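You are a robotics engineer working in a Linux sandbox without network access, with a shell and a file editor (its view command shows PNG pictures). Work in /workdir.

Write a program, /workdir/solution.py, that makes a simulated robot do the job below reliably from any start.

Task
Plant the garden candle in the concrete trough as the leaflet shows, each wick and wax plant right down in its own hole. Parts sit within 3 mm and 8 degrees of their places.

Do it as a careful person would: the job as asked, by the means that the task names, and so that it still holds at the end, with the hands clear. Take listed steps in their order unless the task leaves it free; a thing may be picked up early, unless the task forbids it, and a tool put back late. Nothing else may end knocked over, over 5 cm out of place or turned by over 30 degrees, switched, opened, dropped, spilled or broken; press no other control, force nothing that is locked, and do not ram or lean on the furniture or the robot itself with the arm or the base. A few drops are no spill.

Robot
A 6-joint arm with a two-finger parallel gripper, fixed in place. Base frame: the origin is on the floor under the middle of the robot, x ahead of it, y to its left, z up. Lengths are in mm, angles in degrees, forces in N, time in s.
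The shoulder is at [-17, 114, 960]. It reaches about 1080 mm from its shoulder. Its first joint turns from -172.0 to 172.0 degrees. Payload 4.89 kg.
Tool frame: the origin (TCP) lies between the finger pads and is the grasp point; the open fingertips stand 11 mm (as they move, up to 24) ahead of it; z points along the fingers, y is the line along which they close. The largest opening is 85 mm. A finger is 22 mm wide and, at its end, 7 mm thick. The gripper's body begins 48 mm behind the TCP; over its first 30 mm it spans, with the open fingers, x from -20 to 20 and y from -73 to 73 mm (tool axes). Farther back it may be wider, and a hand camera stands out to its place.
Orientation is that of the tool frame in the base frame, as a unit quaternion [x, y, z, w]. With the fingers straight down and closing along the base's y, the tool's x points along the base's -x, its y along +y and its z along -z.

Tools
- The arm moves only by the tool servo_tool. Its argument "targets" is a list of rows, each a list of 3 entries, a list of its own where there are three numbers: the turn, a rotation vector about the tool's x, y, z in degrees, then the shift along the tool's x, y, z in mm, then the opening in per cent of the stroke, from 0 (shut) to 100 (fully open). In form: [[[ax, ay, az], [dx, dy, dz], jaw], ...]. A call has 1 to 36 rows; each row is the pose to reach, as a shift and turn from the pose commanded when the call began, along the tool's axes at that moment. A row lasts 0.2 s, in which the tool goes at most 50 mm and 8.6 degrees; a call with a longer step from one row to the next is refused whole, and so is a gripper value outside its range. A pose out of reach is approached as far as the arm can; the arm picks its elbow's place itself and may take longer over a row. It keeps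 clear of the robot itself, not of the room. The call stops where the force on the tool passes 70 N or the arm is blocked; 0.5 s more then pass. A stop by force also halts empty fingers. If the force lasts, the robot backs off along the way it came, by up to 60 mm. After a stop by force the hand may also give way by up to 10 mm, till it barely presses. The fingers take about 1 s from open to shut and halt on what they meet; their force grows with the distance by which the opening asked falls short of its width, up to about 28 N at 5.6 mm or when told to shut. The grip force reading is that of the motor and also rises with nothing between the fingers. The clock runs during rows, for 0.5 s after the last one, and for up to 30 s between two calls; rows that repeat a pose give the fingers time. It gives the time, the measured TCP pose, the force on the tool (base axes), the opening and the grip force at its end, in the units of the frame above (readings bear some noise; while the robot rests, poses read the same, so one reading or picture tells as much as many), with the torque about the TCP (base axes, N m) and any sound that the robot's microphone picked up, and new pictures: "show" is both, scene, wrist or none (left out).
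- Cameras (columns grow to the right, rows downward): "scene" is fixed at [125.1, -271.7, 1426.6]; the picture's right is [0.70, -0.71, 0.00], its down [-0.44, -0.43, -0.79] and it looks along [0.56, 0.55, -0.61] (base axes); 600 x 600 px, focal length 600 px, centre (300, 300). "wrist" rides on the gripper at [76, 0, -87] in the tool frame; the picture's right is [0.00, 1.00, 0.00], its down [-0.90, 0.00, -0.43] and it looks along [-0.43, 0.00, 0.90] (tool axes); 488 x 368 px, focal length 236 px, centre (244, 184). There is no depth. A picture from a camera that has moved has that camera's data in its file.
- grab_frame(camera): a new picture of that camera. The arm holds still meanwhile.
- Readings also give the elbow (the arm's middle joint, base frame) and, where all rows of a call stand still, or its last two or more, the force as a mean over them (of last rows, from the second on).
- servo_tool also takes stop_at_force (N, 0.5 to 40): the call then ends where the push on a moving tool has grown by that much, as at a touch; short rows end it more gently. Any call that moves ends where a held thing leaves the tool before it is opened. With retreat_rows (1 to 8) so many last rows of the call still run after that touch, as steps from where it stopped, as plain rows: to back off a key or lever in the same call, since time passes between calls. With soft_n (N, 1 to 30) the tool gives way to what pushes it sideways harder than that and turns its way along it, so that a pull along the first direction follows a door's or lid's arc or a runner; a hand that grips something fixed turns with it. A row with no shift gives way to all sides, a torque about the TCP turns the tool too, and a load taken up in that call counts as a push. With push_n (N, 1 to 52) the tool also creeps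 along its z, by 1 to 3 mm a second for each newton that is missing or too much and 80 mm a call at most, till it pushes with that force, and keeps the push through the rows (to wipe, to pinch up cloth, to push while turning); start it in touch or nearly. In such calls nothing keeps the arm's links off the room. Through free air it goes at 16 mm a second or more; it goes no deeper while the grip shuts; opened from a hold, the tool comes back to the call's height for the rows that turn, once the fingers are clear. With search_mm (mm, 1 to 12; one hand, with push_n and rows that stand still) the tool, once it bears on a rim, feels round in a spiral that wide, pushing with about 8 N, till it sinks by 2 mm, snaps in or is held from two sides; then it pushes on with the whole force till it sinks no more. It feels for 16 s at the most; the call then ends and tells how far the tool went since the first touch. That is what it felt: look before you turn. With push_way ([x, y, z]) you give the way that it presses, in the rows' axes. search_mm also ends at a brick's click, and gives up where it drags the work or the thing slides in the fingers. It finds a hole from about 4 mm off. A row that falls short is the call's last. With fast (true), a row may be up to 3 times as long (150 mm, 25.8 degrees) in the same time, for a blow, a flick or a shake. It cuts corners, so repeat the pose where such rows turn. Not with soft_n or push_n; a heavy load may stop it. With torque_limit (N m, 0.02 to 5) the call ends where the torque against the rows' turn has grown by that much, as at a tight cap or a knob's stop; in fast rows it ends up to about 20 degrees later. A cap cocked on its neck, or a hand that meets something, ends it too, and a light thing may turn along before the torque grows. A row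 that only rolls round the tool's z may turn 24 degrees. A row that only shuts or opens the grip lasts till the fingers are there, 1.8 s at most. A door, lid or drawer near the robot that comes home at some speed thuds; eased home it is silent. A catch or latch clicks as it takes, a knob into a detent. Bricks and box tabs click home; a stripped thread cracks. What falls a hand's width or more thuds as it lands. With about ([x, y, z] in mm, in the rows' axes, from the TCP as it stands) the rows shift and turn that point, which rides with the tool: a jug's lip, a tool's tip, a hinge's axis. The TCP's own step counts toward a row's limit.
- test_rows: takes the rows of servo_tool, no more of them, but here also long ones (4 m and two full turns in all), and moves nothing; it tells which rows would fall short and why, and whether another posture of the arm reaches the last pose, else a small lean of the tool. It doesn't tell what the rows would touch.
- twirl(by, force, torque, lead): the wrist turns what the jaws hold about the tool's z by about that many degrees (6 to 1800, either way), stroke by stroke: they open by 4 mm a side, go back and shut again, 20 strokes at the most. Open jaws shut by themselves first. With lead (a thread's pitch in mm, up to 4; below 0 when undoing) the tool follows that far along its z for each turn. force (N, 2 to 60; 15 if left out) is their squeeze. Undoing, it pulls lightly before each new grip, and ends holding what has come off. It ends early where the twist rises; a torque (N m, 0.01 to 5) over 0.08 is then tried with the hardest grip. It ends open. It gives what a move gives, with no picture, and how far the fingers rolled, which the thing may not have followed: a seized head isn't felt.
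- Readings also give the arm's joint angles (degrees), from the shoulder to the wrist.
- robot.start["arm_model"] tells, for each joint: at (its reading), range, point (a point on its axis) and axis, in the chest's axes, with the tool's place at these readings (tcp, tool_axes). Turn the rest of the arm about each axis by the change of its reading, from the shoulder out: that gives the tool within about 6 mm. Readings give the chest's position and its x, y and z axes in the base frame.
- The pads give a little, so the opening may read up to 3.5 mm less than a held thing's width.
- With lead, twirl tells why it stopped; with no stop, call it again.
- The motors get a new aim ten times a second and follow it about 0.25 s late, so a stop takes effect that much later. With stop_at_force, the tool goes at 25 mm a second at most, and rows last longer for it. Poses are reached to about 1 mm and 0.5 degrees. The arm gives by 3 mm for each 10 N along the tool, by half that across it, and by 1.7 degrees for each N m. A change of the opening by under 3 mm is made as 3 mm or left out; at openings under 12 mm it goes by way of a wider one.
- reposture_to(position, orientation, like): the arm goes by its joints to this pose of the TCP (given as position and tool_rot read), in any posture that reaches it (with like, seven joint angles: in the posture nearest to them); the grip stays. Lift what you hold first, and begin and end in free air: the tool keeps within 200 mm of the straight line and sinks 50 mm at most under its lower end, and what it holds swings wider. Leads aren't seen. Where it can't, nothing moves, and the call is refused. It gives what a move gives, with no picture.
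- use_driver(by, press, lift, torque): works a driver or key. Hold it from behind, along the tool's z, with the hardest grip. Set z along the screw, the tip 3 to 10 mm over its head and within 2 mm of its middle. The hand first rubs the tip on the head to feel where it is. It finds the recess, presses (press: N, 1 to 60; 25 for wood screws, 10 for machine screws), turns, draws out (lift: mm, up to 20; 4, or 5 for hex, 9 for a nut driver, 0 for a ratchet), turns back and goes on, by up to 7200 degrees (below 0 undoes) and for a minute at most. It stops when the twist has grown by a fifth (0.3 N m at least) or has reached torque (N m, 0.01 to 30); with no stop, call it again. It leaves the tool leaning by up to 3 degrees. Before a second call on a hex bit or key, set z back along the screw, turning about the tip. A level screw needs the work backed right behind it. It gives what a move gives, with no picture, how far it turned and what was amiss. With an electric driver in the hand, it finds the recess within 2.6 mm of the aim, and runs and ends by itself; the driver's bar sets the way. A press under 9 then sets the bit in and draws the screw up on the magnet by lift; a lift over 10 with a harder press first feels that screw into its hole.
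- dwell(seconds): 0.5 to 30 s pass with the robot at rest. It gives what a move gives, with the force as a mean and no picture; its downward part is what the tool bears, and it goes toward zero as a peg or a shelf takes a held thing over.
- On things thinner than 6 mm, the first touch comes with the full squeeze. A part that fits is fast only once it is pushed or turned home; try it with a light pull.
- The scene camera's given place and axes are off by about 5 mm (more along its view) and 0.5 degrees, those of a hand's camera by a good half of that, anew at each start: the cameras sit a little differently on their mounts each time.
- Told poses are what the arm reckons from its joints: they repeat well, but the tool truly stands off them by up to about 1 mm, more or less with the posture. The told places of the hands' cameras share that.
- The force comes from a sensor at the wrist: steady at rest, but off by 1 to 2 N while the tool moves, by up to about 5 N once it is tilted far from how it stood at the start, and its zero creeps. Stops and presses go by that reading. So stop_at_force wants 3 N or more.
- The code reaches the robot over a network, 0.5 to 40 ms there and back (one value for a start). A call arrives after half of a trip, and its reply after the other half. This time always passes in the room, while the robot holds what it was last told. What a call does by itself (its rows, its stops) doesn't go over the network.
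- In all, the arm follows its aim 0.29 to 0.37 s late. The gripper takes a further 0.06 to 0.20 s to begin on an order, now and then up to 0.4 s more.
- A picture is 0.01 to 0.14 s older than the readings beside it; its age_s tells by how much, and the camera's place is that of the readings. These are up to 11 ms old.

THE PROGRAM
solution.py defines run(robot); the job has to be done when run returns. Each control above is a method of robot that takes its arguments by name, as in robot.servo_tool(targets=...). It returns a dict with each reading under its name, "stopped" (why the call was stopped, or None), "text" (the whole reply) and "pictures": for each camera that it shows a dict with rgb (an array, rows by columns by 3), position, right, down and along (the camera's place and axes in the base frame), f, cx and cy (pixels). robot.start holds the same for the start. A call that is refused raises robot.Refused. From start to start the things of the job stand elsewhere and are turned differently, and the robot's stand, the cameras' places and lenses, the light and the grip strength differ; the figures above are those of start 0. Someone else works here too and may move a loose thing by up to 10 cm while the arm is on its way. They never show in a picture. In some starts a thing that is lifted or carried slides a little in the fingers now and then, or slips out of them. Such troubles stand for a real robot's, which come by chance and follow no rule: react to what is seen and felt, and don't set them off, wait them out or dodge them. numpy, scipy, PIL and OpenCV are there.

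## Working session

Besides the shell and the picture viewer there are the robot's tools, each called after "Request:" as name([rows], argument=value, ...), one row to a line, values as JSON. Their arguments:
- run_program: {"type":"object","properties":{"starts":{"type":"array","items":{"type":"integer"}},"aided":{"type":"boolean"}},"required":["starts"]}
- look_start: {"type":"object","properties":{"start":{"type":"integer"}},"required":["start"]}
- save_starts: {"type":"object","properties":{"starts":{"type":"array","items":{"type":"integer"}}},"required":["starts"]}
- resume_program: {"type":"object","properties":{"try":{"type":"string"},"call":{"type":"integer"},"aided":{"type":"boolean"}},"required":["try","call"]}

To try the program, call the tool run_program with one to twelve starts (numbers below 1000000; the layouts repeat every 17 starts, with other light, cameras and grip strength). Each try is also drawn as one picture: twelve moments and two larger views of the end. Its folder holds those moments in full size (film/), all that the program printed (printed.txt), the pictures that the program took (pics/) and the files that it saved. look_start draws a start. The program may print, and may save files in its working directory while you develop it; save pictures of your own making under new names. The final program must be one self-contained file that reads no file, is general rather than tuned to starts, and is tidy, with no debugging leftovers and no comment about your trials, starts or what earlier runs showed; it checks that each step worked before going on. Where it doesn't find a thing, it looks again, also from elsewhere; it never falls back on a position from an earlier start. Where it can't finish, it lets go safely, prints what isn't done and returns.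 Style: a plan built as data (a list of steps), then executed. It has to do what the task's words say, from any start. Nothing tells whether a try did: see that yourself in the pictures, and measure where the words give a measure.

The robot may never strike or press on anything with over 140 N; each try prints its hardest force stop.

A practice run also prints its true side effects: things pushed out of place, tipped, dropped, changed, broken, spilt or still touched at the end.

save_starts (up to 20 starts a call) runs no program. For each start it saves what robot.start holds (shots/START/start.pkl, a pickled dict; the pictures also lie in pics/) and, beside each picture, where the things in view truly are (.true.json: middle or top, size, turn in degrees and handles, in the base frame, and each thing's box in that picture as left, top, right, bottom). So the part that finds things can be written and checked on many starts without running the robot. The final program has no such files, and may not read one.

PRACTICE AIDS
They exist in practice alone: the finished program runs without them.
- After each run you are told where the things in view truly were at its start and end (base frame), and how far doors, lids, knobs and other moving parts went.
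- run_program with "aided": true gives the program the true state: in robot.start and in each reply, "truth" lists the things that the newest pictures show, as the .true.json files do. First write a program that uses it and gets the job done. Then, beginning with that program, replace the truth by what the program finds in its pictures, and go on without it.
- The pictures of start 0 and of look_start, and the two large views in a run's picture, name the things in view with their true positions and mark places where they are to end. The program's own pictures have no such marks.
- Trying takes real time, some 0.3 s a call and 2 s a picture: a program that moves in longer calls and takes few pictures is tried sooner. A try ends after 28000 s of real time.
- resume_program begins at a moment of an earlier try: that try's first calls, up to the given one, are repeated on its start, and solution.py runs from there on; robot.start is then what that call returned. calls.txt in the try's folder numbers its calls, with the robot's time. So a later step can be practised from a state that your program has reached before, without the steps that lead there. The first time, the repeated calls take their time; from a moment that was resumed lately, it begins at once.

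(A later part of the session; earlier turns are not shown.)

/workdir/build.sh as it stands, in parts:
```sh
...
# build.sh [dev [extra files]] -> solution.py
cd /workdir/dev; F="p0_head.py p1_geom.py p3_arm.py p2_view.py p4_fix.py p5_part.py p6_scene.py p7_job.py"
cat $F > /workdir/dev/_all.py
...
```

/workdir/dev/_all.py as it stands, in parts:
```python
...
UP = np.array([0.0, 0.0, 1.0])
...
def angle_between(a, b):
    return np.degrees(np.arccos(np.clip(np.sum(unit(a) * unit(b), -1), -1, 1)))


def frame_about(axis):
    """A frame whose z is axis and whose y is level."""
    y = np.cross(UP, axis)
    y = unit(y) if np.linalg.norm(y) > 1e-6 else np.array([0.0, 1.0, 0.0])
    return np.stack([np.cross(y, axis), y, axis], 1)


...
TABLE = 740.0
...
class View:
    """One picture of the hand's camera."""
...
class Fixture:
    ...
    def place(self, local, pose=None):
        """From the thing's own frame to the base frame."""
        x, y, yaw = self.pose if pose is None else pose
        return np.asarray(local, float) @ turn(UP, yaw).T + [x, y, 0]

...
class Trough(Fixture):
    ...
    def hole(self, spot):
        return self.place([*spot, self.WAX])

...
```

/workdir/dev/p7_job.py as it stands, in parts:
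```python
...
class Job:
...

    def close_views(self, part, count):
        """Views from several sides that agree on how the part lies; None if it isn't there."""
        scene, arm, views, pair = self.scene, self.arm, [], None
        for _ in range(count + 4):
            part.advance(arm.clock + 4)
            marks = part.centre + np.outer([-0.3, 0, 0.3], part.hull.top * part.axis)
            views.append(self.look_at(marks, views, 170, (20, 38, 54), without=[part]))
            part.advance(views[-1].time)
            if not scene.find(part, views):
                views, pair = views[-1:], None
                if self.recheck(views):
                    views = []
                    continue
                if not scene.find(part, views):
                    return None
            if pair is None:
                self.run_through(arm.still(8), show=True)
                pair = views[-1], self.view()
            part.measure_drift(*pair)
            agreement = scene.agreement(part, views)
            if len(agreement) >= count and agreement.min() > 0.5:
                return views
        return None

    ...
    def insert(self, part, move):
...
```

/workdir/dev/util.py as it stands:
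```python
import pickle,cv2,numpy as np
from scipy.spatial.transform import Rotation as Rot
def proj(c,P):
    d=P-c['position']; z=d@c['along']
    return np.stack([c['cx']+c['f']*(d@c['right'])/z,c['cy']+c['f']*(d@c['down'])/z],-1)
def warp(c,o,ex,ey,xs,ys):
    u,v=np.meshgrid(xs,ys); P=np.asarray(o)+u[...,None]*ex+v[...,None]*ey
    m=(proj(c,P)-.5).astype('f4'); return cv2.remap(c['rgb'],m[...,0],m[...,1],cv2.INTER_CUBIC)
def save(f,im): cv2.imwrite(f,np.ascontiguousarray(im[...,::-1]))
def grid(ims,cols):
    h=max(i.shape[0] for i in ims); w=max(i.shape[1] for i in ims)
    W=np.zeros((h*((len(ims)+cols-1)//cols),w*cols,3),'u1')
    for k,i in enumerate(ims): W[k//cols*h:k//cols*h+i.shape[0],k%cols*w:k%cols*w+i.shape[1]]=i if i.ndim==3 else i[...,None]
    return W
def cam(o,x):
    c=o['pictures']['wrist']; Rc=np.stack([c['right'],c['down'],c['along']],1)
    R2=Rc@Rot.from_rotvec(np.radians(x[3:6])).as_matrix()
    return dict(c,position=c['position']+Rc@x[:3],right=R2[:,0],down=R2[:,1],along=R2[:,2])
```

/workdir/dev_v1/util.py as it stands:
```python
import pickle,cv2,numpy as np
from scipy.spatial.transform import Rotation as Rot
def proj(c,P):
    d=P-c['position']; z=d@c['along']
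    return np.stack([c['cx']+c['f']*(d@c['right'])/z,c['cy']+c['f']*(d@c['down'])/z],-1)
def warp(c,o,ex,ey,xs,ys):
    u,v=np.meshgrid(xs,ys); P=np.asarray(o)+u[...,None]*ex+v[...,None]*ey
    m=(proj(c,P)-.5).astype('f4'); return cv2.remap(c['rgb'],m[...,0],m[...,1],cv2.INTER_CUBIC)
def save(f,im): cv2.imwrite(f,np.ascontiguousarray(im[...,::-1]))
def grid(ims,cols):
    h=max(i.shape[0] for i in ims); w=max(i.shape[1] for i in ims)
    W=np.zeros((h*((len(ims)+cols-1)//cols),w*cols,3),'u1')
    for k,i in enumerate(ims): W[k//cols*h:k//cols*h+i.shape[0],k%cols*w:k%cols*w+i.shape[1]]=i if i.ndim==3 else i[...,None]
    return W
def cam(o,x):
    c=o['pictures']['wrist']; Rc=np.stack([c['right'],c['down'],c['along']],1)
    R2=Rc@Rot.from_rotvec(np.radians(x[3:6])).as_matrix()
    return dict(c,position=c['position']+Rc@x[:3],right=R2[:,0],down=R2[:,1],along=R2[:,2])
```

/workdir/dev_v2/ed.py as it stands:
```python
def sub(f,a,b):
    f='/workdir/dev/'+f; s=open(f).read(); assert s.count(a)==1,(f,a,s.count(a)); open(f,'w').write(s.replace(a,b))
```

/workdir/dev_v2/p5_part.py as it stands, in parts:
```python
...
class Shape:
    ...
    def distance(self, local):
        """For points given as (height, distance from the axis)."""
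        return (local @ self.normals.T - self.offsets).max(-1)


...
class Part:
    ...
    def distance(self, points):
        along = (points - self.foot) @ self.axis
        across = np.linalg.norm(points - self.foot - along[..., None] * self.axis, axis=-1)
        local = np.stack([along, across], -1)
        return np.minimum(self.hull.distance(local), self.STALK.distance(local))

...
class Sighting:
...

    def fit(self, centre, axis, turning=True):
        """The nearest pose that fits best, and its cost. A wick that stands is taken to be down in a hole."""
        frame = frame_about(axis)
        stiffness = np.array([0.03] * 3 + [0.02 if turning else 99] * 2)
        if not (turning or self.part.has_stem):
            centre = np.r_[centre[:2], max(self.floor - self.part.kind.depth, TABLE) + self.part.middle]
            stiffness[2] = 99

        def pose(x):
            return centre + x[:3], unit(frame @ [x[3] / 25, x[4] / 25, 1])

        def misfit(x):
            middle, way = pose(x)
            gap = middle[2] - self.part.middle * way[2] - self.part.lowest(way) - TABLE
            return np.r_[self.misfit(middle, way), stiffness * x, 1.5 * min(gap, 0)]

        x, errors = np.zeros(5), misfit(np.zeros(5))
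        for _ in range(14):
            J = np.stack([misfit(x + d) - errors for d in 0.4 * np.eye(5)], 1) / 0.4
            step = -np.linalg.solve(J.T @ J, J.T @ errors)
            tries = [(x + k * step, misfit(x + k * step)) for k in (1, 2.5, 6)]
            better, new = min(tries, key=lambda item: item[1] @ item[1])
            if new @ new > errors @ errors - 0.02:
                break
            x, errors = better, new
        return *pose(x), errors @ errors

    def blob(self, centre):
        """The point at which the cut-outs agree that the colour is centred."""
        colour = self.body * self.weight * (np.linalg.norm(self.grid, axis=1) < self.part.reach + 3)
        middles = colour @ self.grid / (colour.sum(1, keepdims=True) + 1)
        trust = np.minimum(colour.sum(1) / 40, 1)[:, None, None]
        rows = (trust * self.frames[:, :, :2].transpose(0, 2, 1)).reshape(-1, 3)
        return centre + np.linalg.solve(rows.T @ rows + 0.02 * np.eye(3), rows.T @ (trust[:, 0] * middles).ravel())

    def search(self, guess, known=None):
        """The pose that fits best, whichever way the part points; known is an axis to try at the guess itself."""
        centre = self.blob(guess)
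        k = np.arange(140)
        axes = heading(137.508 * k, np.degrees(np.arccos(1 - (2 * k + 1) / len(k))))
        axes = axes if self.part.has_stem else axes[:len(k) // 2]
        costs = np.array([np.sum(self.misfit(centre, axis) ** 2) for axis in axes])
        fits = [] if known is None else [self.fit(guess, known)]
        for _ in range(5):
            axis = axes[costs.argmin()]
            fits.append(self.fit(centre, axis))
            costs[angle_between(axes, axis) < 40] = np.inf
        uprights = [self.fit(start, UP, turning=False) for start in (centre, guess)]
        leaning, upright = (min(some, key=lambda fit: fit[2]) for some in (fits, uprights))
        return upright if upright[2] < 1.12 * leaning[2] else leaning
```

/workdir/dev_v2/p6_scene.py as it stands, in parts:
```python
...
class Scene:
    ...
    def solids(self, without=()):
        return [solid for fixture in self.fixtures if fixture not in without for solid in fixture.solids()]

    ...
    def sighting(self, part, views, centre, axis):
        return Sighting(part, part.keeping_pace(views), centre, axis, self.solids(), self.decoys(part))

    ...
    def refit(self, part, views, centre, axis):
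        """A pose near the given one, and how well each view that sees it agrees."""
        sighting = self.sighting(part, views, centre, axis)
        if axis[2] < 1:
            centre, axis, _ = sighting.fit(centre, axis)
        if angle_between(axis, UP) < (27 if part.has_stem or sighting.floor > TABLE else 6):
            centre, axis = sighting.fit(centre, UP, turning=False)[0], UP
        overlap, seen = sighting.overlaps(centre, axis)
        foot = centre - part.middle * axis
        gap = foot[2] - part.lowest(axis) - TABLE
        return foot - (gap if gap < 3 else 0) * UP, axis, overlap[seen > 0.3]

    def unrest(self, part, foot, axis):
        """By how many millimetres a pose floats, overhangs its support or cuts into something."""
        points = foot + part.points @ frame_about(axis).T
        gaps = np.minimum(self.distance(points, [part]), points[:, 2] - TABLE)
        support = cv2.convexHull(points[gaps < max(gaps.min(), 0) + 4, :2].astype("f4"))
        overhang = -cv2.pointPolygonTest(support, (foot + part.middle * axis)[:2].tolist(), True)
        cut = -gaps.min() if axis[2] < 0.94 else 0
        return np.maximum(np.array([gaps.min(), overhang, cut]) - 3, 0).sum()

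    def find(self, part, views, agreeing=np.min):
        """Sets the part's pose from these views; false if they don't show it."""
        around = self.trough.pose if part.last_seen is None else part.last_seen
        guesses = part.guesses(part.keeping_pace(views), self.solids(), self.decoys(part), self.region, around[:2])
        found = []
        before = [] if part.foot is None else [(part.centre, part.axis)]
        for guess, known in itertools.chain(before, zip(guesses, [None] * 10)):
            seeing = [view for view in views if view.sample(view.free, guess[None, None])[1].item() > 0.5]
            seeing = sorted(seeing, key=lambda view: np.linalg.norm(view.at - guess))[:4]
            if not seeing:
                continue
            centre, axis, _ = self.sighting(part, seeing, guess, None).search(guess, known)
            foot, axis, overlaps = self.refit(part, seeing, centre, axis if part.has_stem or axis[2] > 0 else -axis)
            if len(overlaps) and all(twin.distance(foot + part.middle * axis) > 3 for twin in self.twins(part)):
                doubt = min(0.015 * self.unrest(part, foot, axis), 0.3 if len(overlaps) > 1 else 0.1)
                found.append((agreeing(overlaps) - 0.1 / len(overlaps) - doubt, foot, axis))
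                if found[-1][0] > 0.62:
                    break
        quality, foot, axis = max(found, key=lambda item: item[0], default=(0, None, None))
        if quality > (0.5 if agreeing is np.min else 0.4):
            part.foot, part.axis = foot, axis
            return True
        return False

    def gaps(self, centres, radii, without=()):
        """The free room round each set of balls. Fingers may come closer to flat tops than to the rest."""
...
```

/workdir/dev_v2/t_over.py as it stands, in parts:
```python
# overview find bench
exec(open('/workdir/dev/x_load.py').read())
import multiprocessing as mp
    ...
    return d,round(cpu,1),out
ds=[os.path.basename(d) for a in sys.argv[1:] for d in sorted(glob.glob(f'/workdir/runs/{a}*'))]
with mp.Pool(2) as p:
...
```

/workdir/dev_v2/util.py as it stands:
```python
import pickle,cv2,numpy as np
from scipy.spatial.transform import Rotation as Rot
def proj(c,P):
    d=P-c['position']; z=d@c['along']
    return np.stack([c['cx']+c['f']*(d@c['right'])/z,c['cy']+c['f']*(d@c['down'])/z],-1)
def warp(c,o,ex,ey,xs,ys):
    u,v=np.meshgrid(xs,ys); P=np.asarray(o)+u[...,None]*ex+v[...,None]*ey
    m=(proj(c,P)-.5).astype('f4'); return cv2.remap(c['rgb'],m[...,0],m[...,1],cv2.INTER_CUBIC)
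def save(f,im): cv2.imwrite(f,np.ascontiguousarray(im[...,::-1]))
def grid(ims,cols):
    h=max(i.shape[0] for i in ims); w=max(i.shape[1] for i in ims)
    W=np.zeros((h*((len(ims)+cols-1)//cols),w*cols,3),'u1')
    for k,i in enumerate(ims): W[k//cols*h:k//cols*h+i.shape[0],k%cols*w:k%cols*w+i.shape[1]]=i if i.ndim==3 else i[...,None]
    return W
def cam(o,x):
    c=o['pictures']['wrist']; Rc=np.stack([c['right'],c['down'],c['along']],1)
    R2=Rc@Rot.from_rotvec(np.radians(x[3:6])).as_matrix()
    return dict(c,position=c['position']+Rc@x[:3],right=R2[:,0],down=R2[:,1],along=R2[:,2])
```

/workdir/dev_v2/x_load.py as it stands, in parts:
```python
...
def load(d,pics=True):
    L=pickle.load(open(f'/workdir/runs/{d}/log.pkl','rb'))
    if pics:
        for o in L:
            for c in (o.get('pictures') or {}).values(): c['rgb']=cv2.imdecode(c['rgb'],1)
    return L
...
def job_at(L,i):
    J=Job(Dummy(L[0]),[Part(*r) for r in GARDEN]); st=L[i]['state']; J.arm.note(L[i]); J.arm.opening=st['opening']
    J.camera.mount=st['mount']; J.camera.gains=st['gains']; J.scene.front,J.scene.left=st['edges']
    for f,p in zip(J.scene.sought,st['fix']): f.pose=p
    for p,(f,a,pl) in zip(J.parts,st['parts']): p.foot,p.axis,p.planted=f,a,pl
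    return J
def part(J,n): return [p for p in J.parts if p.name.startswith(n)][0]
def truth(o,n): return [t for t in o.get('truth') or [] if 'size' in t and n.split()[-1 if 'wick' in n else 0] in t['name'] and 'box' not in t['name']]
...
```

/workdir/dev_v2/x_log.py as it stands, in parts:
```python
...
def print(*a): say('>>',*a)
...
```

View /tmp/a.png

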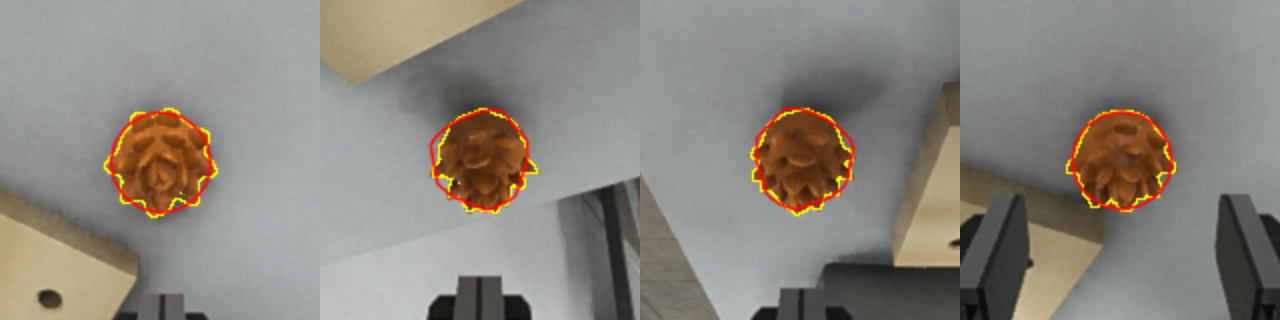

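```bash
cd /workdir && cat > dev/mk_cases.py <<'E'
# collects the views of every finished examination into /tmp/cases.pkl
exec(open('/workdir/dev/x_load.py').read())
C=[]
for d in sorted(sum([glob.glob(f'/workdir/runs/{a}*') for a in sys.argv[1:]],[])):
    d=os.path.basename(d); L=load(d,False)
    for i,o in enumerate(L):
        if i>3 and 'examine' in L[i-1]['tag'] and 'examine' not in o['tag'] and 'bring' in o['tag'] and o['part']==L[i-1]['part']:
            idx=[]; j=i-1
            while 'close_views' in L[j]['tag'] and 'recheck' not in L[j]['tag']:
                if L[j].get('pictures') and 'look_at' in L[j]['tag']: idx.insert(0,j)
                j-=1
            idx=idx[-3:]; J=job_at(L,i); P=part(J,o['part'])
            if len(idx)<3 or P.foot is None or not truth(L[idx[-1]],P.name): continue
            c=P.foot+P.hull.top/2*P.axis; T=[min(truth(L[k],P.name),key=lambda t:np.linalg.norm(c-t['centre'])) for k in idx if truth(L[k],P.name)]
            if np.linalg.norm(np.subtract(T[0]['centre'],T[-1]['centre']))>2: continue
            t=T[-1]; tilt=angle_between(P.axis,UP)
            C.append(dict(d=d,idx=idx,name=P.name,t=t,L=[L[0]]+[L[k] for k in idx]+[o],tilt=tilt))
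            for x in C[-1]['L']: x.get('pictures',{}).pop('scene',None)
            if P.has_stem and (abs(tilt-t['tilt'])>7 or np.linalg.norm(c-t['centre'])>3): print(d,idx,P.name,t['tilt'],round(tilt),round(np.linalg.norm(c-t['centre']),1),'z',t['centre'][2])
pickle.dump(C,open('/tmp/cases.pkl','wb')); print(len(C))
print(sorted((c['t']['tilt'],c['name'][:2]) for c in C if 0<c['t']['tilt']<85 and 'wick' not in c['name']))
E
python dev/mk_cases.py 014 015 018
```

```text
015_start8 [269, 272, 273] purple rosette 90 82 1.4 z 758.0
018_start21 [114, 116, 117] orange rosette 90 80 0.5 z 759.0
018_start23 [139, 141, 143] orange rosette 0 29 2.7 z 759.0
018_start23 [163, 165, 166] orange rosette 49 0 2.9 z 796.0
376
[(34, 'te'), (42, 'ye'), (45, 'te'), (45, 'te'), (46, 'te'), (46, 'te'), (46, 'te'), (47, 'or'), (47, 'or'), (47, 'or'), (47, 'or'), (47, 'pu'), (47, 'pu'), (47, 'pu'), (47, 'pu'), (47, 'pu'), (48, 'or'), (49, 'or'), (51, 'pi'), (51, 'pi'), (55, 'pu'), (57, 'pi'), (57, 'pi'), (57, 'pi'), (57, 'ye'), (57, 'ye'), (58, 'pi'), (71, 'ye')]
```

```bash
cd /workdir && export OMP_NUM_THREADS=1 && cat > dev/t_cases.py <<'E'
exec(open('/workdir/dev/x_load.py').read())
import multiprocessing as mp
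C=pickle.load(open('/tmp/cases.pkl','rb'))
def one(k):
    c=C[k]; L=copy.deepcopy(c['L'])
    for o in L[1:4]: o['pictures']['wrist']['rgb']=cv2.imdecode(o['pictures']['wrist']['rgb'],1)
    J=job_at(L,1); P=part(J,c['name']); V=[]; t=c['t']
    if P.foot is None: return None
    for o in L[1:4]:
        V.append(View(o,J.camera)); ok=J.scene.find(P,V)
    tilt=angle_between(P.axis,UP); dt=abs(tilt-t['tilt'])
    if not P.has_stem: dt=min(dt,abs(180-tilt-t['tilt']))
    e=np.linalg.norm(P.foot+P.hull.top/2*P.axis-t['centre'])
    if not ok or dt>6.5 or e>3: print(k,c['d'],c['idx'],P.name,ok,t['tilt'],round(tilt),round(e,1),round(J.scene.unrest(P,P.foot,P.axis),1),flush=True)
    return e,dt
ks=[int(a) for a in sys.argv[1:]] or range(len(C))
with mp.Pool(2) as p: R=np.array([r for r in p.map(one,ks,4) if r])
print(len(R),np.percentile(R,[50,90,99],axis=0).T)
E
python - <<'E'
import sys; sys.path.insert(0,'dev')
from ed import sub
sub('p5_part.py','''        """The pose that fits best, whichever way the part points; known is an axis to try at the guess itself."""''',
'''        """The best upright fit and the best of all others; known is an axis to try at the guess itself."""''')
sub('p5_part.py','''        leaning, upright = (min(some, key=lambda fit: fit[2]) for some in (fits, uprights))
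        return upright if upright[2] < 1.12 * leaning[2] else leaning
''','''        return [min(some, key=lambda fit: fit[2]) for some in (uprights, fits)]
''')
sub('p6_scene.py','''        cut = -gaps.min() if axis[2] < 0.94 else 0
        return np.maximum(np.array([gaps.min(), overhang, cut]) - 3, 0).sum()
''','''        in_hole = axis[2] > 0.94 and (np.linalg.norm(self.trough.place(self.trough.holes) - foot, axis=1).min() < 16
                                      or any(board.solids()[0].distance(foot) < 0 for board in self.boards))
        return np.maximum(np.array([gaps.min(), overhang, 0 if in_hole else -gaps.min()]) - 3, 0).sum()

    def likelier(self, part, upright, leaning):
        """Of two fits, the one that suits both the pictures and the way things come to rest."""
        costs = [cost * (1 + 0.08 * min(self.unrest(part, centre - part.middle * axis, axis), 6))
                 for centre, axis, cost in (upright, leaning)]
        return upright if costs[0] < 1.12 * costs[1] else leaning
''')
sub('p6_scene.py','''            centre, axis, _ = self.sighting(part, seeing, guess, None).search(guess, known)
''','''            centre, axis, _ = self.likelier(part, *self.sighting(part, seeing, guess, None).search(guess, known))
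''')
sub('p6_scene.py','''(np.linalg.norm(self.trough.place(self.trough.holes) - foot, axis=1).min() < 16
                                      or any(board.solids()[0].distance(foot) < 0 for board in self.boards))''','''(np.linalg.norm(holes[:, :2] - foot[:2], axis=1).min() < 4
                                      or any(board.solids()[0].distance(foot) < 0 for board in self.boards))''')
sub('p6_scene.py','''        in_hole = axis[2] > 0.94 and''','''        holes = self.trough.place(self.trough.holes)
        in_hole = axis[2] > 0.94 and''')
E
./build.sh dev x_drop.py; time python dev/t_cases.py
```

```text
1820 ../solution.py
116 015_start11 [36, 39, 41] left wick True 0 0 15.0 0.0
128 015_start13 [36, 38, 39] right wick True 0 0 15.0 0.0
199 015_start8 [269, 272, 273] purple rosette True 90 82 1.4 0.0
269 018_start21 [114, 116, 117] orange rosette True 90 80 0.5 0.0
376 [[0.9 1.5 2.4]
 [0.  1.9 5.3]]
real	2m33.243s
user	5m1.134s
sys	0m1.553s
```

```bash
cd /workdir && export OMP_NUM_THREADS=1 && python - <<'E'
import sys; sys.path.insert(0,'dev')
from ed import sub
sub('p5_part.py','''    def fit(self, centre, axis, turning=True):
        """The nearest pose that fits best, and its cost. A wick that stands is taken to be down in a hole."""
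        frame = frame_about(axis)
        stiffness = np.array([0.03] * 3 + [0.02 if turning else 99] * 2)
        if not (turning or self.part.has_stem):
            centre = np.r_[centre[:2], max(self.floor - self.part.kind.depth, TABLE) + self.part.middle]
            stiffness[2] = 99
''','''    def fit(self, centre, axis, free=5):
        """The nearest pose that fits best, and its cost. Of x, y, z and the two tilts, so many are free."""
        frame = frame_about(axis)
        stiffness = np.where(np.arange(5) < free, [0.03, 0.03, 0.03, 0.02, 0.02], 99)
''')
sub('p5_part.py','''    def blob(self, centre):''','''    def fit_upright(self, centre):
        """A wick's height is hard to see, but it stands either down in a hole or on top."""
        part = self.part
        if part.has_stem:
            return self.fit(centre, UP, free=3)
        down, on_top = (self.fit(np.r_[centre[:2], max(z, TABLE) + part.middle], UP, free=2)
                        for z in (self.floor - part.kind.depth, self.floor))
        return down if down[2] < 1.4 * on_top[2] else on_top

    def blob(self, centre):''')
sub('p5_part.py','[self.fit(start, UP, turning=False) for start','[self.fit_upright(start) for start')
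sub('p6_scene.py','sighting.fit(centre, UP, turning=False)[0], UP','sighting.fit_upright(centre)[0], UP')
E
grep -n turning dev/p*.py; ./build.sh dev x_drop.py; python dev/t_cases.py $(python -c "
import pickle; print(*[k for k,c in enumerate(pickle.load(open('/tmp/cases.pkl','rb'))) if 'wick' in c['name']])"); python dev/t_over.py 018; sed -n '/^#196 /,/^#213 /p' runs/018_start24/trace.txt | cut -c1-140 | sed 's/cpu [0-9.]* //;s/teal r //;s/bring.//;s/shift.//'
```

```text
1826 ../solution.py
90 [[0.8 1.2 2.2]
 [0.  0.3 1. ]]
018_start18 4.7 []
018_start19 4.5 ['teal r e19 tilt 137->0']
018_start20 7.6 []
018_start21 5.9 []
018_start23 4.4 ['round  e4 tilt 0->50']
018_start24 4.7 []
018_start28 4.3 ['round  e5 tilt 0->179', 'orange e5 tilt 0->0']
018_start29 4.6 []
018_start33 4.2 ['pink b e1 tilt 0->53', 'yellow e5 tilt 0->43']
#196 pick t 516.6 [681.7, 343.4, 815.5] tilt 21 F [-0.4, 0.8, 0.2] w 52.8 P  
#197 pick t 517.5 [677.5, 344.5, 801.9] tilt 21 F [-0.5, 0.7, 1.0] w 52.8   
#198 pick t 519.5 [666.3, 348.4, 774.2] tilt 21 F [-0.7, 0.6, -0.4] w 52.8   
#199 pick t 521.4 [666.4, 348.4, 774.2] tilt 21 F [-0.8, 0.8, 2.3] w 39.3   
#200 pick t 522.8 [665.7, 348.6, 808.9] tilt 21 F [-1.3, 1.3, -0.4] w 39.3   
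#201 insert/find_hole/look_at t 526.3 [749.5, 256.9, 861.7] tilt 15 F [-0.8, 0.0, 1.1] w 39.3 P  
#202 insert t 527.8 [740.3, 260.6, 843.8] tilt 22 F [-0.5, 0.2, 1.2] w 39.3   
#203 insert t 528.6 [741.3, 260.0, 833.5] tilt 22 F [-0.6, 0.4, 1.5] w 39.3   
#204 insert t 531.1 [740.9, 261.2, 820.4] tilt 22 F [-0.7, 1.0, 1.4] w 39.3  stopped in row 10: the force on the 
#205 insert t 532.9 [740.6, 261.4, 819.9] tilt 22 F [-2.4, 0.9, 6.3] w 39.3   
#206 insert t 551.5 [738.9, 261.2, 809.0] tilt 24 F [-5.8, -3.8, 9.2] w 39.3   [-1.3, -0.1, -0.9]
#207 insert t 553.7 [738.9, 261.2, 809.0] tilt 24 F [-7.4, -1.6, 15.3] w 39.3   
#208 insert/let_go t 555.8 [738.8, 261.1, 809.0] tilt 24 F [-0.4, 0.5, 1.1] w 47.9   
#209 insert/let_go t 557.6 [721.8, 266.0, 842.8] tilt 24 F [-0.6, -0.3, 1.0] w 47.9   
#210 press_home/reach_over t 559.9 [744.0, 259.9, 886.9] tilt 0 F [-0.3, 1.0, 0.0] w 0.0 P  
#211 press_home/feel_down t 560.9 [743.8, 259.8, 845.0] tilt 0 F [-0.8, 0.4, 0.7] w 0.0   
#212 press_home/feel_down t 563.6 [743.8, 260.0, 830.6] tilt 0 F [-0.5, 0.8, 0.1] w 0.0  stopped in row 9: the force on
#213 persist/press_home t 565.8 [743.9, 260.0, 830.5] tilt 0 F [-4.2, -0.2, 14.1] w 0.0   
```

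```bash
cd /workdir && sed -n '1,/^#26 /p' runs/018_start19/trace.txt | cut -c1-120 | sed 's/teal r //;s/tilt.*//' | awk '{printf "%s | ", $0} END{print ""}'; python - <<'E'
exec(open('/workdir/dev/x_load.py').read())
for d in ('014_start2','018_start19','010_start2'):
    L=load(d,False); print(d,[(round(o['clock']),truth(o,'teal')[0]['centre'][:2]) for o in L if o.get('pictures') and truth(o,'teal') and 'clock' in o][::3][:9])
E
```

```text
#1  survey/sweep_table t 1.5 cpu 0.0 [430.0, -100.1, 1040.3]  | #2  survey/sweep_table t 4.1 cpu 0.0 [430.2, 220.3, 1039.1]  | #3  survey/sweep_table t 6.8 cpu 0.0 [430.0, 539.7, 1040.4]  | #4  survey/sweep_table t 8.8 cpu 0.0 [570.7, 399.5, 1040.8]  | #5  survey/sweep_table t 11.6 cpu 0.0 [569.3, 40.5, 1040.1]  | #6  survey/sweep_table t 13.9 cpu 0.0 [719.5, -160.2, 1060.5]  | #7  survey/sweep_table t 16.7 cpu 0.0 [720.5, 200.0, 1059.7]  | #8  survey/sweep_table t 19.4 cpu 0.0 [720.7, 519.9, 1061.3]  | #9  calibrate/look_at t 25.7 cpu 3.7 [694.6, 256.7, 899.7]  | #10  calibrate/look_at t 30.8 cpu 0.1 [710.3, 232.5, 893.1]  | #11  calibrate/look_at t 35.8 cpu 0.1 [684.6, 237.2, 878.3]  | #12  calibrate/look_at t 39.0 cpu 0.0 [637.0, 238.9, 893.4]  | #13  calibrate/look_at t 44.0 cpu 0.1 [620.3, 267.2, 875.8]  | #14  calibrate/look_at t 46.0 cpu 0.0 [615.3, 277.6, 882.8]  | #15 examine/close_views/look_at t 54.9 cpu 5.4 [797.3, -186.2, 837.2]  | #16 calm/examine/close_views t 57.6 cpu 0.3 [797.3, -186.3, 837.1]  | #17 examine/close_views/look_at t 59.4 cpu 0.1 [815.8, -288.0, 840.3]  | #18 calm/examine/close_views t 62.0 cpu 0.2 [815.8, -288.1, 840.1]  | #19 examine/close_views/look_at t 67.4 cpu 0.1 [834.2, -334.1, 828.3]  | #20 examine/close_views/look_at t 72.7 cpu 0.5 [818.4, -348.5, 813.3]  | #21 examine/close_views/look_at t 75.5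 cpu 0.0 [805.8, -350.2, 813.4]  | >> move teal rosette [ 852.2 -343.7  755.7]  | #22 calm/shift/pick t 83.8 cpu 2.0 [848.7, -320.7, 811.8]  | #23 calm/shift/pick t 84.8 cpu 0.1 [850.0, -329.5, 798.0]  | #24 calm/shift/pick t 86.8 cpu 0.0 [852.2, -342.2, 770.1]  | #25 calm/shift/pick t 88.7 cpu 0.0 [852.0, -341.9, 770.1]  | #26 calm/shift/pick t 90.1 cpu 0.0 [852.0, -342.2, 805.5]  | 
014_start2 [(0, [827.0, -158.0]), (8, [829.0, -175.0]), (15, [831.0, -191.0]), (27, [835.0, -217.0]), (47, [841.0, -262.0]), (62, [845.0, -294.0]), (73, [849.0, -319.0]), (99, [522.0, -49.0]), (113, [522.0, -49.0])]
018_start19 [(0, [827.0, -158.0]), (7, [829.0, -173.0]), (14, [831.0, -189.0]), (26, [834.0, -214.0]), (46, [840.0, -259.0]), (59, [844.0, -288.0]), (76, [849.0, -323.0]), (105, [524.0, -45.0]), (119, [524.0, -45.0])]
010_start2 [(0, [827.0, -158.0]), (8, [829.0, -175.0]), (15, [831.0, -191.0]), (27, [835.0, -216.0]), (47, [841.0, -262.0]), (64, [846.0, -299.0]), (78, [850.0, -330.0]), (102, [857.0, -380.0]), (118, [862.0, -417.0])]
```

```bash
cd /workdir && ls && wc -l dev/p*.py && cat build.sh && cat dev/p7_job.py
```

```text
__pycache__
build.sh
dev
dev_v1
dev_v2
pics
runs
shots
solution.py
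start0
   10 dev/p0_head.py
  156 dev/p1_geom.py
  109 dev/p2_view.py
   80 dev/p3_arm.py
  257 dev/p4_fix.py
  288 dev/p5_part.py
  397 dev/p6_scene.py
  474 dev/p7_job.py
 1771 total
#!/bin/bash
# build.sh [dev [extra files]] -> solution.py
cd /workdir/dev; F="p0_head.py p1_geom.py p3_arm.py p2_view.py p4_fix.py p5_part.py p6_scene.py p7_job.py"
cat $F > /workdir/dev/_all.py
if [ "$1" = dev ]; then shift; cat $F "$@" x_log.py > ../solution.py; else cat $F > ../solution.py; fi
python -m py_compile ../solution.py && wc -l ../solution.py


# ---------------------------------------------------------------- the job

class Job:
    # Tool positions and outward leans from which the camera sees the whole table.
    SURVEY = [(430, 540, 1040, 0), (430, 220, 1040, 0), (430, -100, 1040, 0), (570, 40, 1040, 0),
              (570, 400, 1040, 0), (720, 520, 1060, 12), (720, 200, 1060, 12), (720, -160, 1060, 12)]
    ATTEMPTS = 20

    def __init__(self, robot, parts):
        self.robot, self.parts = robot, parts
        self.arm, self.camera, self.scene = Arm(robot), Camera(), Scene(parts)
        self.planner = Planner(self.arm, self.scene)
        self.overview, self.drawn_aside = [], []
        self.held = self.held_width = None
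        self.doubted = np.zeros(3)

    # Moving and looking.

    def view(self):
        reply = self.arm.reply
        if "wrist" not in reply["pictures"]:
            reply = dict(reply, pictures=self.robot.grab_frame(camera="wrist")["pictures"])
        return View(reply, self.camera)

    def run_through(self, poses, show=False):
        done = self.arm.follow(poses, show)
        self.check_hold()
        if not done:
            raise Trouble(f"the arm was {self.arm.reply['stopped']}")

    def check_hold(self):
        if self.held and abs(self.arm.width - self.held_width) > 4:
            self.held.last_seen, self.held_width = self.arm.p, self.arm.width
            if self.arm.width > 3:
                raise Trouble("it has shifted in the fingers")
            self.forget_load()
            raise Trouble("it slipped from the fingers")

    def go(self, q, show=False):
        corners = self.planner.route(q)
        try:
            self.run_through(self.arm.sweep(corners) or self.arm.still(1), show)
        except Trouble:
            self.planner.shunned.append(q)
            raise

    def look_at(self, marks, earlier, distance, slants, **wishes):
        self.go(self.planner.viewpoint(np.atleast_2d(marks), earlier, distance, slants, **wishes), show=True)
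        return self.view()

    def look_over(self, place):
        """Two views of the table round a place."""
        views = []
        for _ in range(2):
            views.append(self.look_at(np.r_[place[:2], TABLE + 20], views, 330, (8, 22, 34)))
        return views

    def sweep_table(self):
        poses = self.SURVEY if self.arm.p[1] > 220 else self.SURVEY[2::-1] + self.SURVEY[4:2:-1] + self.SURVEY[:4:-1]
        views = []
        for *position, lean in poses:
            q = self.arm.kin.inverse(np.array(position, float), turn([0, 1.0, 0], -lean) @ DOWN)
            corners = [self.arm.q, q] if self.scene.front is None else self.planner.route(q)
            self.run_through(self.arm.sweep(corners) or self.arm.still(1), show=True)
            views.append(self.view())
        return views

    def recheck(self, views):
        """Looks afresh for those fixtures that the views don't show where they were."""
        scene = self.scene
        doubtful = scene.moved(views)
        for fixture in doubtful:
            place = fixture.pose[:2]
            fresh = self.look_over(place)
            others = [other for other in scene.fixtures if other not in doubtful]
            if fixture.locate(fresh, place - 260, place + 260, others) and fixture is scene.trough:
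                scene.trough.settle(fresh)
                scene.carry_along()
        return doubtful

    def leads(self, part):
        """Yields whenever the part seems to be found: where it was, round there, or anywhere on the table."""
        scene = self.scene
        if part.foot is not None:
            yield
        likely = [] if part.last_seen is None else [part.last_seen]
        likely += [board.pose for board in scene.boards[::-1]] * (part.kind is WICK)
        nooks = [scene.trough.pose] + [(scene.front + x, scene.left - y)
                                       for x, y in ((550, 800), (550, 150), (150, 1200), (450, 1200))]
        for place in likely + [None] + nooks:
            part.put(None, None)
            views = self.sweep_table() if place is None else self.look_over(place)
            self.recheck(views)
            if any(scene.find(part, some, agreeing=np.median) for some in [views] + [[view] for view in views]):
                yield
        part.put(None, None)

    def close_views(self, part, count):
        """Views from several sides that agree on how the part lies; None if it isn't there."""
        scene, arm, views, pair = self.scene, self.arm, [], None
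        for _ in range(count + 4):
            part.advance(arm.clock + 4)
            marks = part.centre + np.outer([-0.3, 0, 0.3], part.hull.top * part.axis)
            views.append(self.look_at(marks, views, 170, (20, 38, 54), without=[part]))
            part.advance(views[-1].time)
            if not scene.find(part, views):
                views, pair = views[-1:], None
                if self.recheck(views):
                    views = []
                    continue
                if not scene.find(part, views):
                    return None
            if pair is None:
                self.run_through(arm.still(8), show=True)
                pair = views[-1], self.view()
            part.measure_drift(*pair)
            agreement = scene.agreement(part, views)
            if len(agreement) >= count and agreement.min() > 0.5:
                return views
        return None

    def examine(self, part, count=3):
        """Finds out how a part lies, and its loose neighbours too."""
        scene = self.scene
        for _ in self.leads(part):
            views = self.close_views(part, count)
            if views:
                break
        else:
            raise Lost("it is nowhere to be seen")
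        part.last_seen = part.centre
        if len(views) > 1:
            if self.recheck(views):
                scene.find(part, views)
            for other in self.parts:
                if other is not part and not other.planted:
                    if other.foot is None or np.linalg.norm(other.centre - part.centre) < 110:
                        scene.find(other, views)
        return views

    def find_hole(self, part, beside):
        """Looks at the trough and measures its holes."""
        trough, views = self.scene.trough, []
        for _ in range(5):
            marks = trough.hole(part.spot) + 6 * AROUND[::4]
            views.append(self.look_at(marks, views, 170, (8, 20, 32), beside=beside))
            if self.recheck(views[-1:]):
                views = []
                continue
            trough.settle(views[-1:])
            self.scene.carry_along()
            if trough.dark_disc(views[-1], trough.hole(part.spot)) is not None:
                return
        raise Trouble("its hole isn't to be seen")

    # Handling.

    def forget_load(self):
        self.held, self.planner.load = None, np.zeros((0, 3))

    def last_look(self, part, views):
        """Sharpens the pose by the picture taken just before the grip. If that picture disagrees, the part
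        is examined again, and a pose that has stood up to this is trusted."""
        view = self.view()
        part.advance(view.time)
        examined = part.foot, part.axis
        part.foot, part.axis, _ = self.scene.refit(part, views + [view, view], part.centre, part.axis)
        if np.any(self.scene.agreement(part, [view]) < 0.55):
            part.foot, part.axis = examined
            if np.linalg.norm(part.centre - self.doubted) > 4:
                self.doubted = part.centre
                raise Trouble("it seems to have been moved")

    def pick(self, part, move, views):
        arm = self.arm
        arm.opening = min(move.holds.width + 14, STROKE)
        p, R = move.pick()
        self.go(arm.kin.inverse(p - Planner.BACK * R[:, 2], R), show=True)
        self.last_look(part, views)
        part.advance(arm.clock + 4)
        p, R = move.pick()
        arm.opening = move.opening
        self.run_through(arm.line(p - 30 * R[:, 2], R))
        part.advance(arm.clock + 2.6)
        p, R = move.pick()
        arm.follow(arm.line(p, R, 5), stop_at_force=6)
        if np.linalg.norm(arm.p - p) > 3.5:
            self.planner.shunned.append(arm.q)
            raise Trouble("the fingers met something on the way to it")
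        if np.linalg.norm(arm.p - p) > 0.8 and not arm.reply["stopped"]:
            arm.follow([(p, R)], stop_at_force=6)
        arm.grip(0)
        if abs(arm.width - move.holds.width) > 3:
            self.planner.shunned.append(arm.q)
            raise Trouble(f"the fingers shut to {arm.width} mm")
        self.held, self.held_width = part, arm.width
        self.planner.load = (part.foot + part.points @ frame_about(part.axis).T - arm.p) @ arm.R
        part.put(None, None)
        self.run_through(arm.line(arm.p + Planner.LIFT * UP, step=10))

    def let_go(self):
        arm = self.arm
        arm.grip(min(arm.width + Planner.LET_GO, STROKE))
        self.held.last_seen = arm.p
        self.forget_load()
        self.run_through(arm.line(arm.p - Planner.BACK * arm.R[:, 2], step=9))

    def lay_down(self, part, move):
        arm = self.arm
        p, R = move.put(*move.rest)
        self.go(arm.kin.inverse(p + Planner.LIFT * UP, R))
        self.run_through(arm.line(p + 13 * UP, R))
        arm.follow(arm.line(p - 1.5 * UP, R, 1.5), stop_at_force=3)
        self.check_hold()
        self.let_go()
        part.put(*move.rest)

    def insert(self, part, move):
        arm, scene = self.arm, self.scene
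        depth = part.kind.depth
        for reach in (5, 9, 12):
            p, R = self.planner.aim(move)
            self.find_hole(part, arm.kin.inverse(p + Planner.LIFT * UP, R))
            p, R = self.planner.aim(move)
            self.go(arm.kin.inverse(p + Planner.LIFT * UP, R))
            self.run_through(arm.line(p + (depth + 12) * UP, R))
            arm.follow(arm.line(p, R, 2), stop_at_force=4)
            self.check_hold()
            entered = max(p[2] + depth - 4.5, arm.p[2] - 6)
            for rows, options in ((6, {}), (3, {"search_mm": reach})):
                if arm.p[2] > entered:
                    arm.push(7, arm.still(rows), **options)
                    self.check_hold()
            if arm.p[2] <= entered:
                arm.push(15, arm.still(8))
                self.let_go()
                part.put(scene.seat(part), UP)
                return
            self.run_through(arm.line(arm.p + 25 * UP, step=8))
        raise Trouble("it doesn't go into its hole")

    def reach_over(self, p, R, show=False):
        self.arm.opening = 0
        self.go(self.arm.kin.inverse(p + 55 * UP, R), show)

    def feel_down(self, p, R, beyond):
        """Lowers the shut fingertips to a pose and a little beyond; tells whether they touched something."""
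        self.run_through(self.arm.line(p + 14 * UP, R))
        return not self.arm.follow(self.arm.line(p - beyond * UP, R, 2), stop_at_force=4)

    def press_home(self, part, seen_there):
        """Presses on top of a part that stands in its hole, and feels whether it is right down."""
        arm, scene = self.arm, self.scene
        part.put(scene.seat(part), UP)
        pose = self.planner.touch(part.foot + part.hull.top * UP, [], [part])
        if pose is None:
            raise Trouble("its top can't be reached")
        p, R = pose
        self.reach_over(p, R, show=True)
        if not seen_there and np.any(scene.agreement(part, [self.view()]) < 0.45):
            raise Trouble("it doesn't stand in its hole")
        if self.feel_down(p, R, 3):
            arm.push(15, arm.still(8))
        height = arm.p[2] - p[2]
        print("press height", round(height, 1))
        self.run_through(arm.line(p + 45 * UP, R, 12))
        if abs(height) > 2.5:
            raise Trouble(f"its top is felt {height:.1f} mm from where it belongs")
        part.planted = True

    def draw(self, spots, body, without, length, newtons, sinking):
        """Slides a thing toward free room with the fingertips pressed on its top; gives the way, or None."""
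        arm = self.arm
        for way, spot in itertools.product(self.planner.ways_out(body, without)[:8], spots):
            pose = self.planner.touch(spot, [k * (length * way - sinking * UP) for k in (0.3, 0.6, 1)], without)
            if pose is not None:
                self.reach_over(*pose)
                if self.feel_down(*pose, 3 + sinking):
                    arm.push(newtons, arm.line(arm.p + length * way, step=3))
                self.run_through(arm.line(arm.p + 50 * UP, step=10))
                return length * way
        return None

    def make_room(self, part):
        """Draws a board a little away from a wick that lies beside it, or else the part itself into the open."""
        scene = self.scene
        for board in scene.boards * (part.kind is WICK):
            if board not in self.drawn_aside and 0 < board.solids()[0].distance(part.centre) < 22:
                self.drawn_aside.append(board)
                riders = [other for other in scene.placed([part]) if board.solids()[0].distance(other.foot) < 1]
                spots = board.place([(0, y, board.top) for y in (0, -30, 30, -55, 55)])
                spots = spots[scene.distance(spots, [board]) > 20]
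                way = self.draw(spots, board.place(board.outline(UP)[0] - 10 * UP), [board, *riders], 30, 10, 0)
                if way is not None:
                    board.pose = board.pose + way
                    for rider in riders:
                        rider.foot = rider.foot + way
                    return
        top = part.centre.copy()
        top[2] = part.foot[2] + part.lowest(-part.axis)
        body = part.centre + np.outer([-0.2, 0, 0.2], part.hull.top * part.axis)
        way = self.draw([top], body, [part], 45, 4, 10 * part.has_stem)
        if way is None:
            self.planner.shunned.clear()
            raise Trouble("the fingers can't get at it")
        part.foot = part.foot + way / 2

    def recover(self):
        """Gets the hand empty and clear after a trouble."""
        arm, planner = self.arm, self.planner
        if self.held:
            lowest = (planner.load @ arm.R.T)[:, 2].min()
            for place in planner.free_places(3):
                q = arm.kin.inverse(place + (Planner.LIFT - lowest) * UP, arm.R)
                if arm.kin.allowed(q) and planner.room(q[None], arm.width)[0] > 15:
                    self.go(q)
                    break
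            arm.follow(arm.line(arm.p - 70 * UP, step=3), stop_at_force=4)
            self.let_go()
        elif planner.room(arm.q[None], arm.width)[0] < 15:
            arm.grip(min(max(arm.width + 6, arm.opening), STROKE))
            arm.follow(arm.line(arm.p - 30 * arm.R[:, 2] + 10 * UP, step=8), stop_at_force=15)

    def shift(self, part, views, into_hole):
        """Takes a part into its hole, or to where it lies better; true if it went into the hole."""
        part.advance(self.arm.clock + 10)
        move = self.planner.move(part, into_hole)
        print("move", part.name, part.centre.round(1), "tilt", angle_between(part.axis, UP).round(), *(("k", move.k, "ends" * move.holds.endways, "rest", move.rest and angle_between(move.rest[1], UP).round()) if move else ("DRAW",)), *([f"drift {np.linalg.norm(part.drift):.1f}"] * int(part.drift.any())))
        if move is None:
            self.make_room(part)
            return False
        self.pick(part, move, views)
        if move.rest:
            self.lay_down(part, move)
        else:
            self.insert(part, move)
        return not move.rest

    def calm(self, part):
        """One go at a part that may be creeping over the table; true once it lies still."""
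        self.examine(part, count=1)
        if not part.drift.any():
            return True
        self.shift(part, self.examine(part), into_hole=False)
        return False

    def bring(self, part):
        """One go at planting a part; true once it is right down in its hole."""
        views = self.examine(part)
        in_hole = np.linalg.norm(part.foot[:2] - self.scene.seat(part)[:2]) < 4 and part.axis[2] > 0.97
        if in_hole or self.shift(part, views, into_hole=True):
            self.press_home(part, seen_there=in_hole)
        return part.planted

    def persist(self, action, part):
        """Repeats an action till it is done; gives up early on a part that two searches haven't found."""
        self.planner.shunned, searches = [], 0
        for _ in range(self.ATTEMPTS):
            try:
                self.recover()
                if action(part):
                    return
            except (Trouble, self.robot.Refused) as trouble:
                print(f"{part.name}: {trouble}")
                searches += isinstance(trouble, Lost)
                if searches == 2:
                    return

    # The steps of the plan.

    def survey(self):
        for _ in range(3):
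            self.overview = self.sweep_table()
            self.camera.balance(self.overview)
            self.scene.map_fixtures(self.overview)
            if self.scene.trough.pose is not None:
                return
        raise Trouble("the trough is nowhere to be seen")

    def calibrate(self):
        """Learns from the trough's holes how the camera sits on its mount."""
        trough, views = self.scene.trough, []
        for _ in range(12):
            self.planner.shunned = [view.posture for view in views]
            views.append(self.look_at(trough.hole((0, 0)), views, 215, (15, 28, 38)))
            if self.recheck(views[-1:]):
                views = []
            elif len(views) >= 4 and trough.calibrate(views, self.camera) < 0.9:
                return
        raise Trouble("the trough's holes can't be measured")

    def take_stock(self):
        """Goes through the first pictures again with the camera's true seat, and finds the parts in them."""
        scene = self.scene
        for view in self.overview:
            view.seat(self.camera.mount)
        scene.map_fixtures(self.overview)
        for fixture in scene.fixtures[1:]:
            fixture.pose = fixture.refine(self.overview, fixture.pose, scene.fixtures)[0]
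        for part in self.parts:
            scene.find(part, self.overview, agreeing=np.median)

    def steady(self):
        """A plant that has tipped over may creep away; such a one is laid down afresh before anything else."""
        def worry(part):
            if part.foot is None or self.scene.agreement(part, self.overview).min(initial=1) < 0.45:
                return 180
            return angle_between(part.axis, UP)

        worries = {part: worry(part) for part in self.parts if part.has_stem}
        for part in sorted(worries, key=worries.get, reverse=True):
            if worries[part] > 5:
                self.persist(self.calm, part)

    def plant(self, *names):
        """Plants the parts of one step of the leaflet; those that lie or stand far off go in first."""
        parts = [part for part in self.parts if part.name in names and not part.planted]
        for part in sorted(parts, key=lambda p: 0 if p.foot is None else 500 * p.axis[2] - np.hypot(*p.foot[:2])):
            self.persist(self.bring, part)

    def inspect(self):
        """Looks at the planted parts once more, and plants again what isn't in its hole."""
        scene, views = self.scene, []
        self.recover()
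        for slants in ((8, 20), (20, 32)):
            views.append(self.look_at(scene.trough.hole((0, 0)) + 15 * UP, views, 250, slants))
        self.recheck(views)
        for part in self.parts:
            part.planted = part.planted and scene.agreement(part, views).max(initial=0) > 0.5
        self.plant(*(part.name for part in self.parts))

    def stand_clear(self):
        self.recover()
        if self.scene.front is not None:
            self.go(self.arm.kin.inverse(np.array([430.0, 220.0, 1040.0]), DOWN))


# The leaflet's garden: each part's colour, kind and hole in the trough's own frame.
GARDEN = [
    ("left wick", "brown", WICK, (-47, -14.5)),
    ("right wick", "brown", WICK, (47, -14.5)),
    ("tall cactus", "dark green", TALL, (-80, 26.5)),
    ("purple rosette", "purple", rosette(19), (-27, 26.5)),
    ("round cactus", "light green", ROUND, (27, 26.5)),
    ("orange rosette", "orange", rosette(19), (80, 26.5)),
    ("pink bloom", "pink", BLOOM, (-93, -26.5)),
    ("teal rosette", "teal", rosette(20), (0, -26.5)),
    ("yellow bloom", "yellow", BLOOM, (93, -26.5)),
]

PLAN = [
    (Job.survey,),
    (Job.calibrate,),
    (Job.take_stock,),
    (Job.steady,),
    (Job.plant, "left wick", "right wick"),
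    (Job.plant, "tall cactus", "purple rosette", "round cactus", "orange rosette"),
    (Job.plant, "pink bloom", "teal rosette", "yellow bloom"),
    (Job.inspect,),
]


def run(robot):
    job = Job(robot, [Part(*row) for row in GARDEN])
    for steps in (PLAN, [(Job.stand_clear,)]):
        try:
            for step, *arguments in steps:
                step(job, *arguments)
        except (Trouble, robot.Refused) as trouble:
            print(f"Stopped in {step.__name__}: {trouble}")
    missing = [part.name for part in job.parts if not part.planted]
    print("Not done: " + ", ".join(missing) if missing else "All wicks and plants are in their holes.")
```

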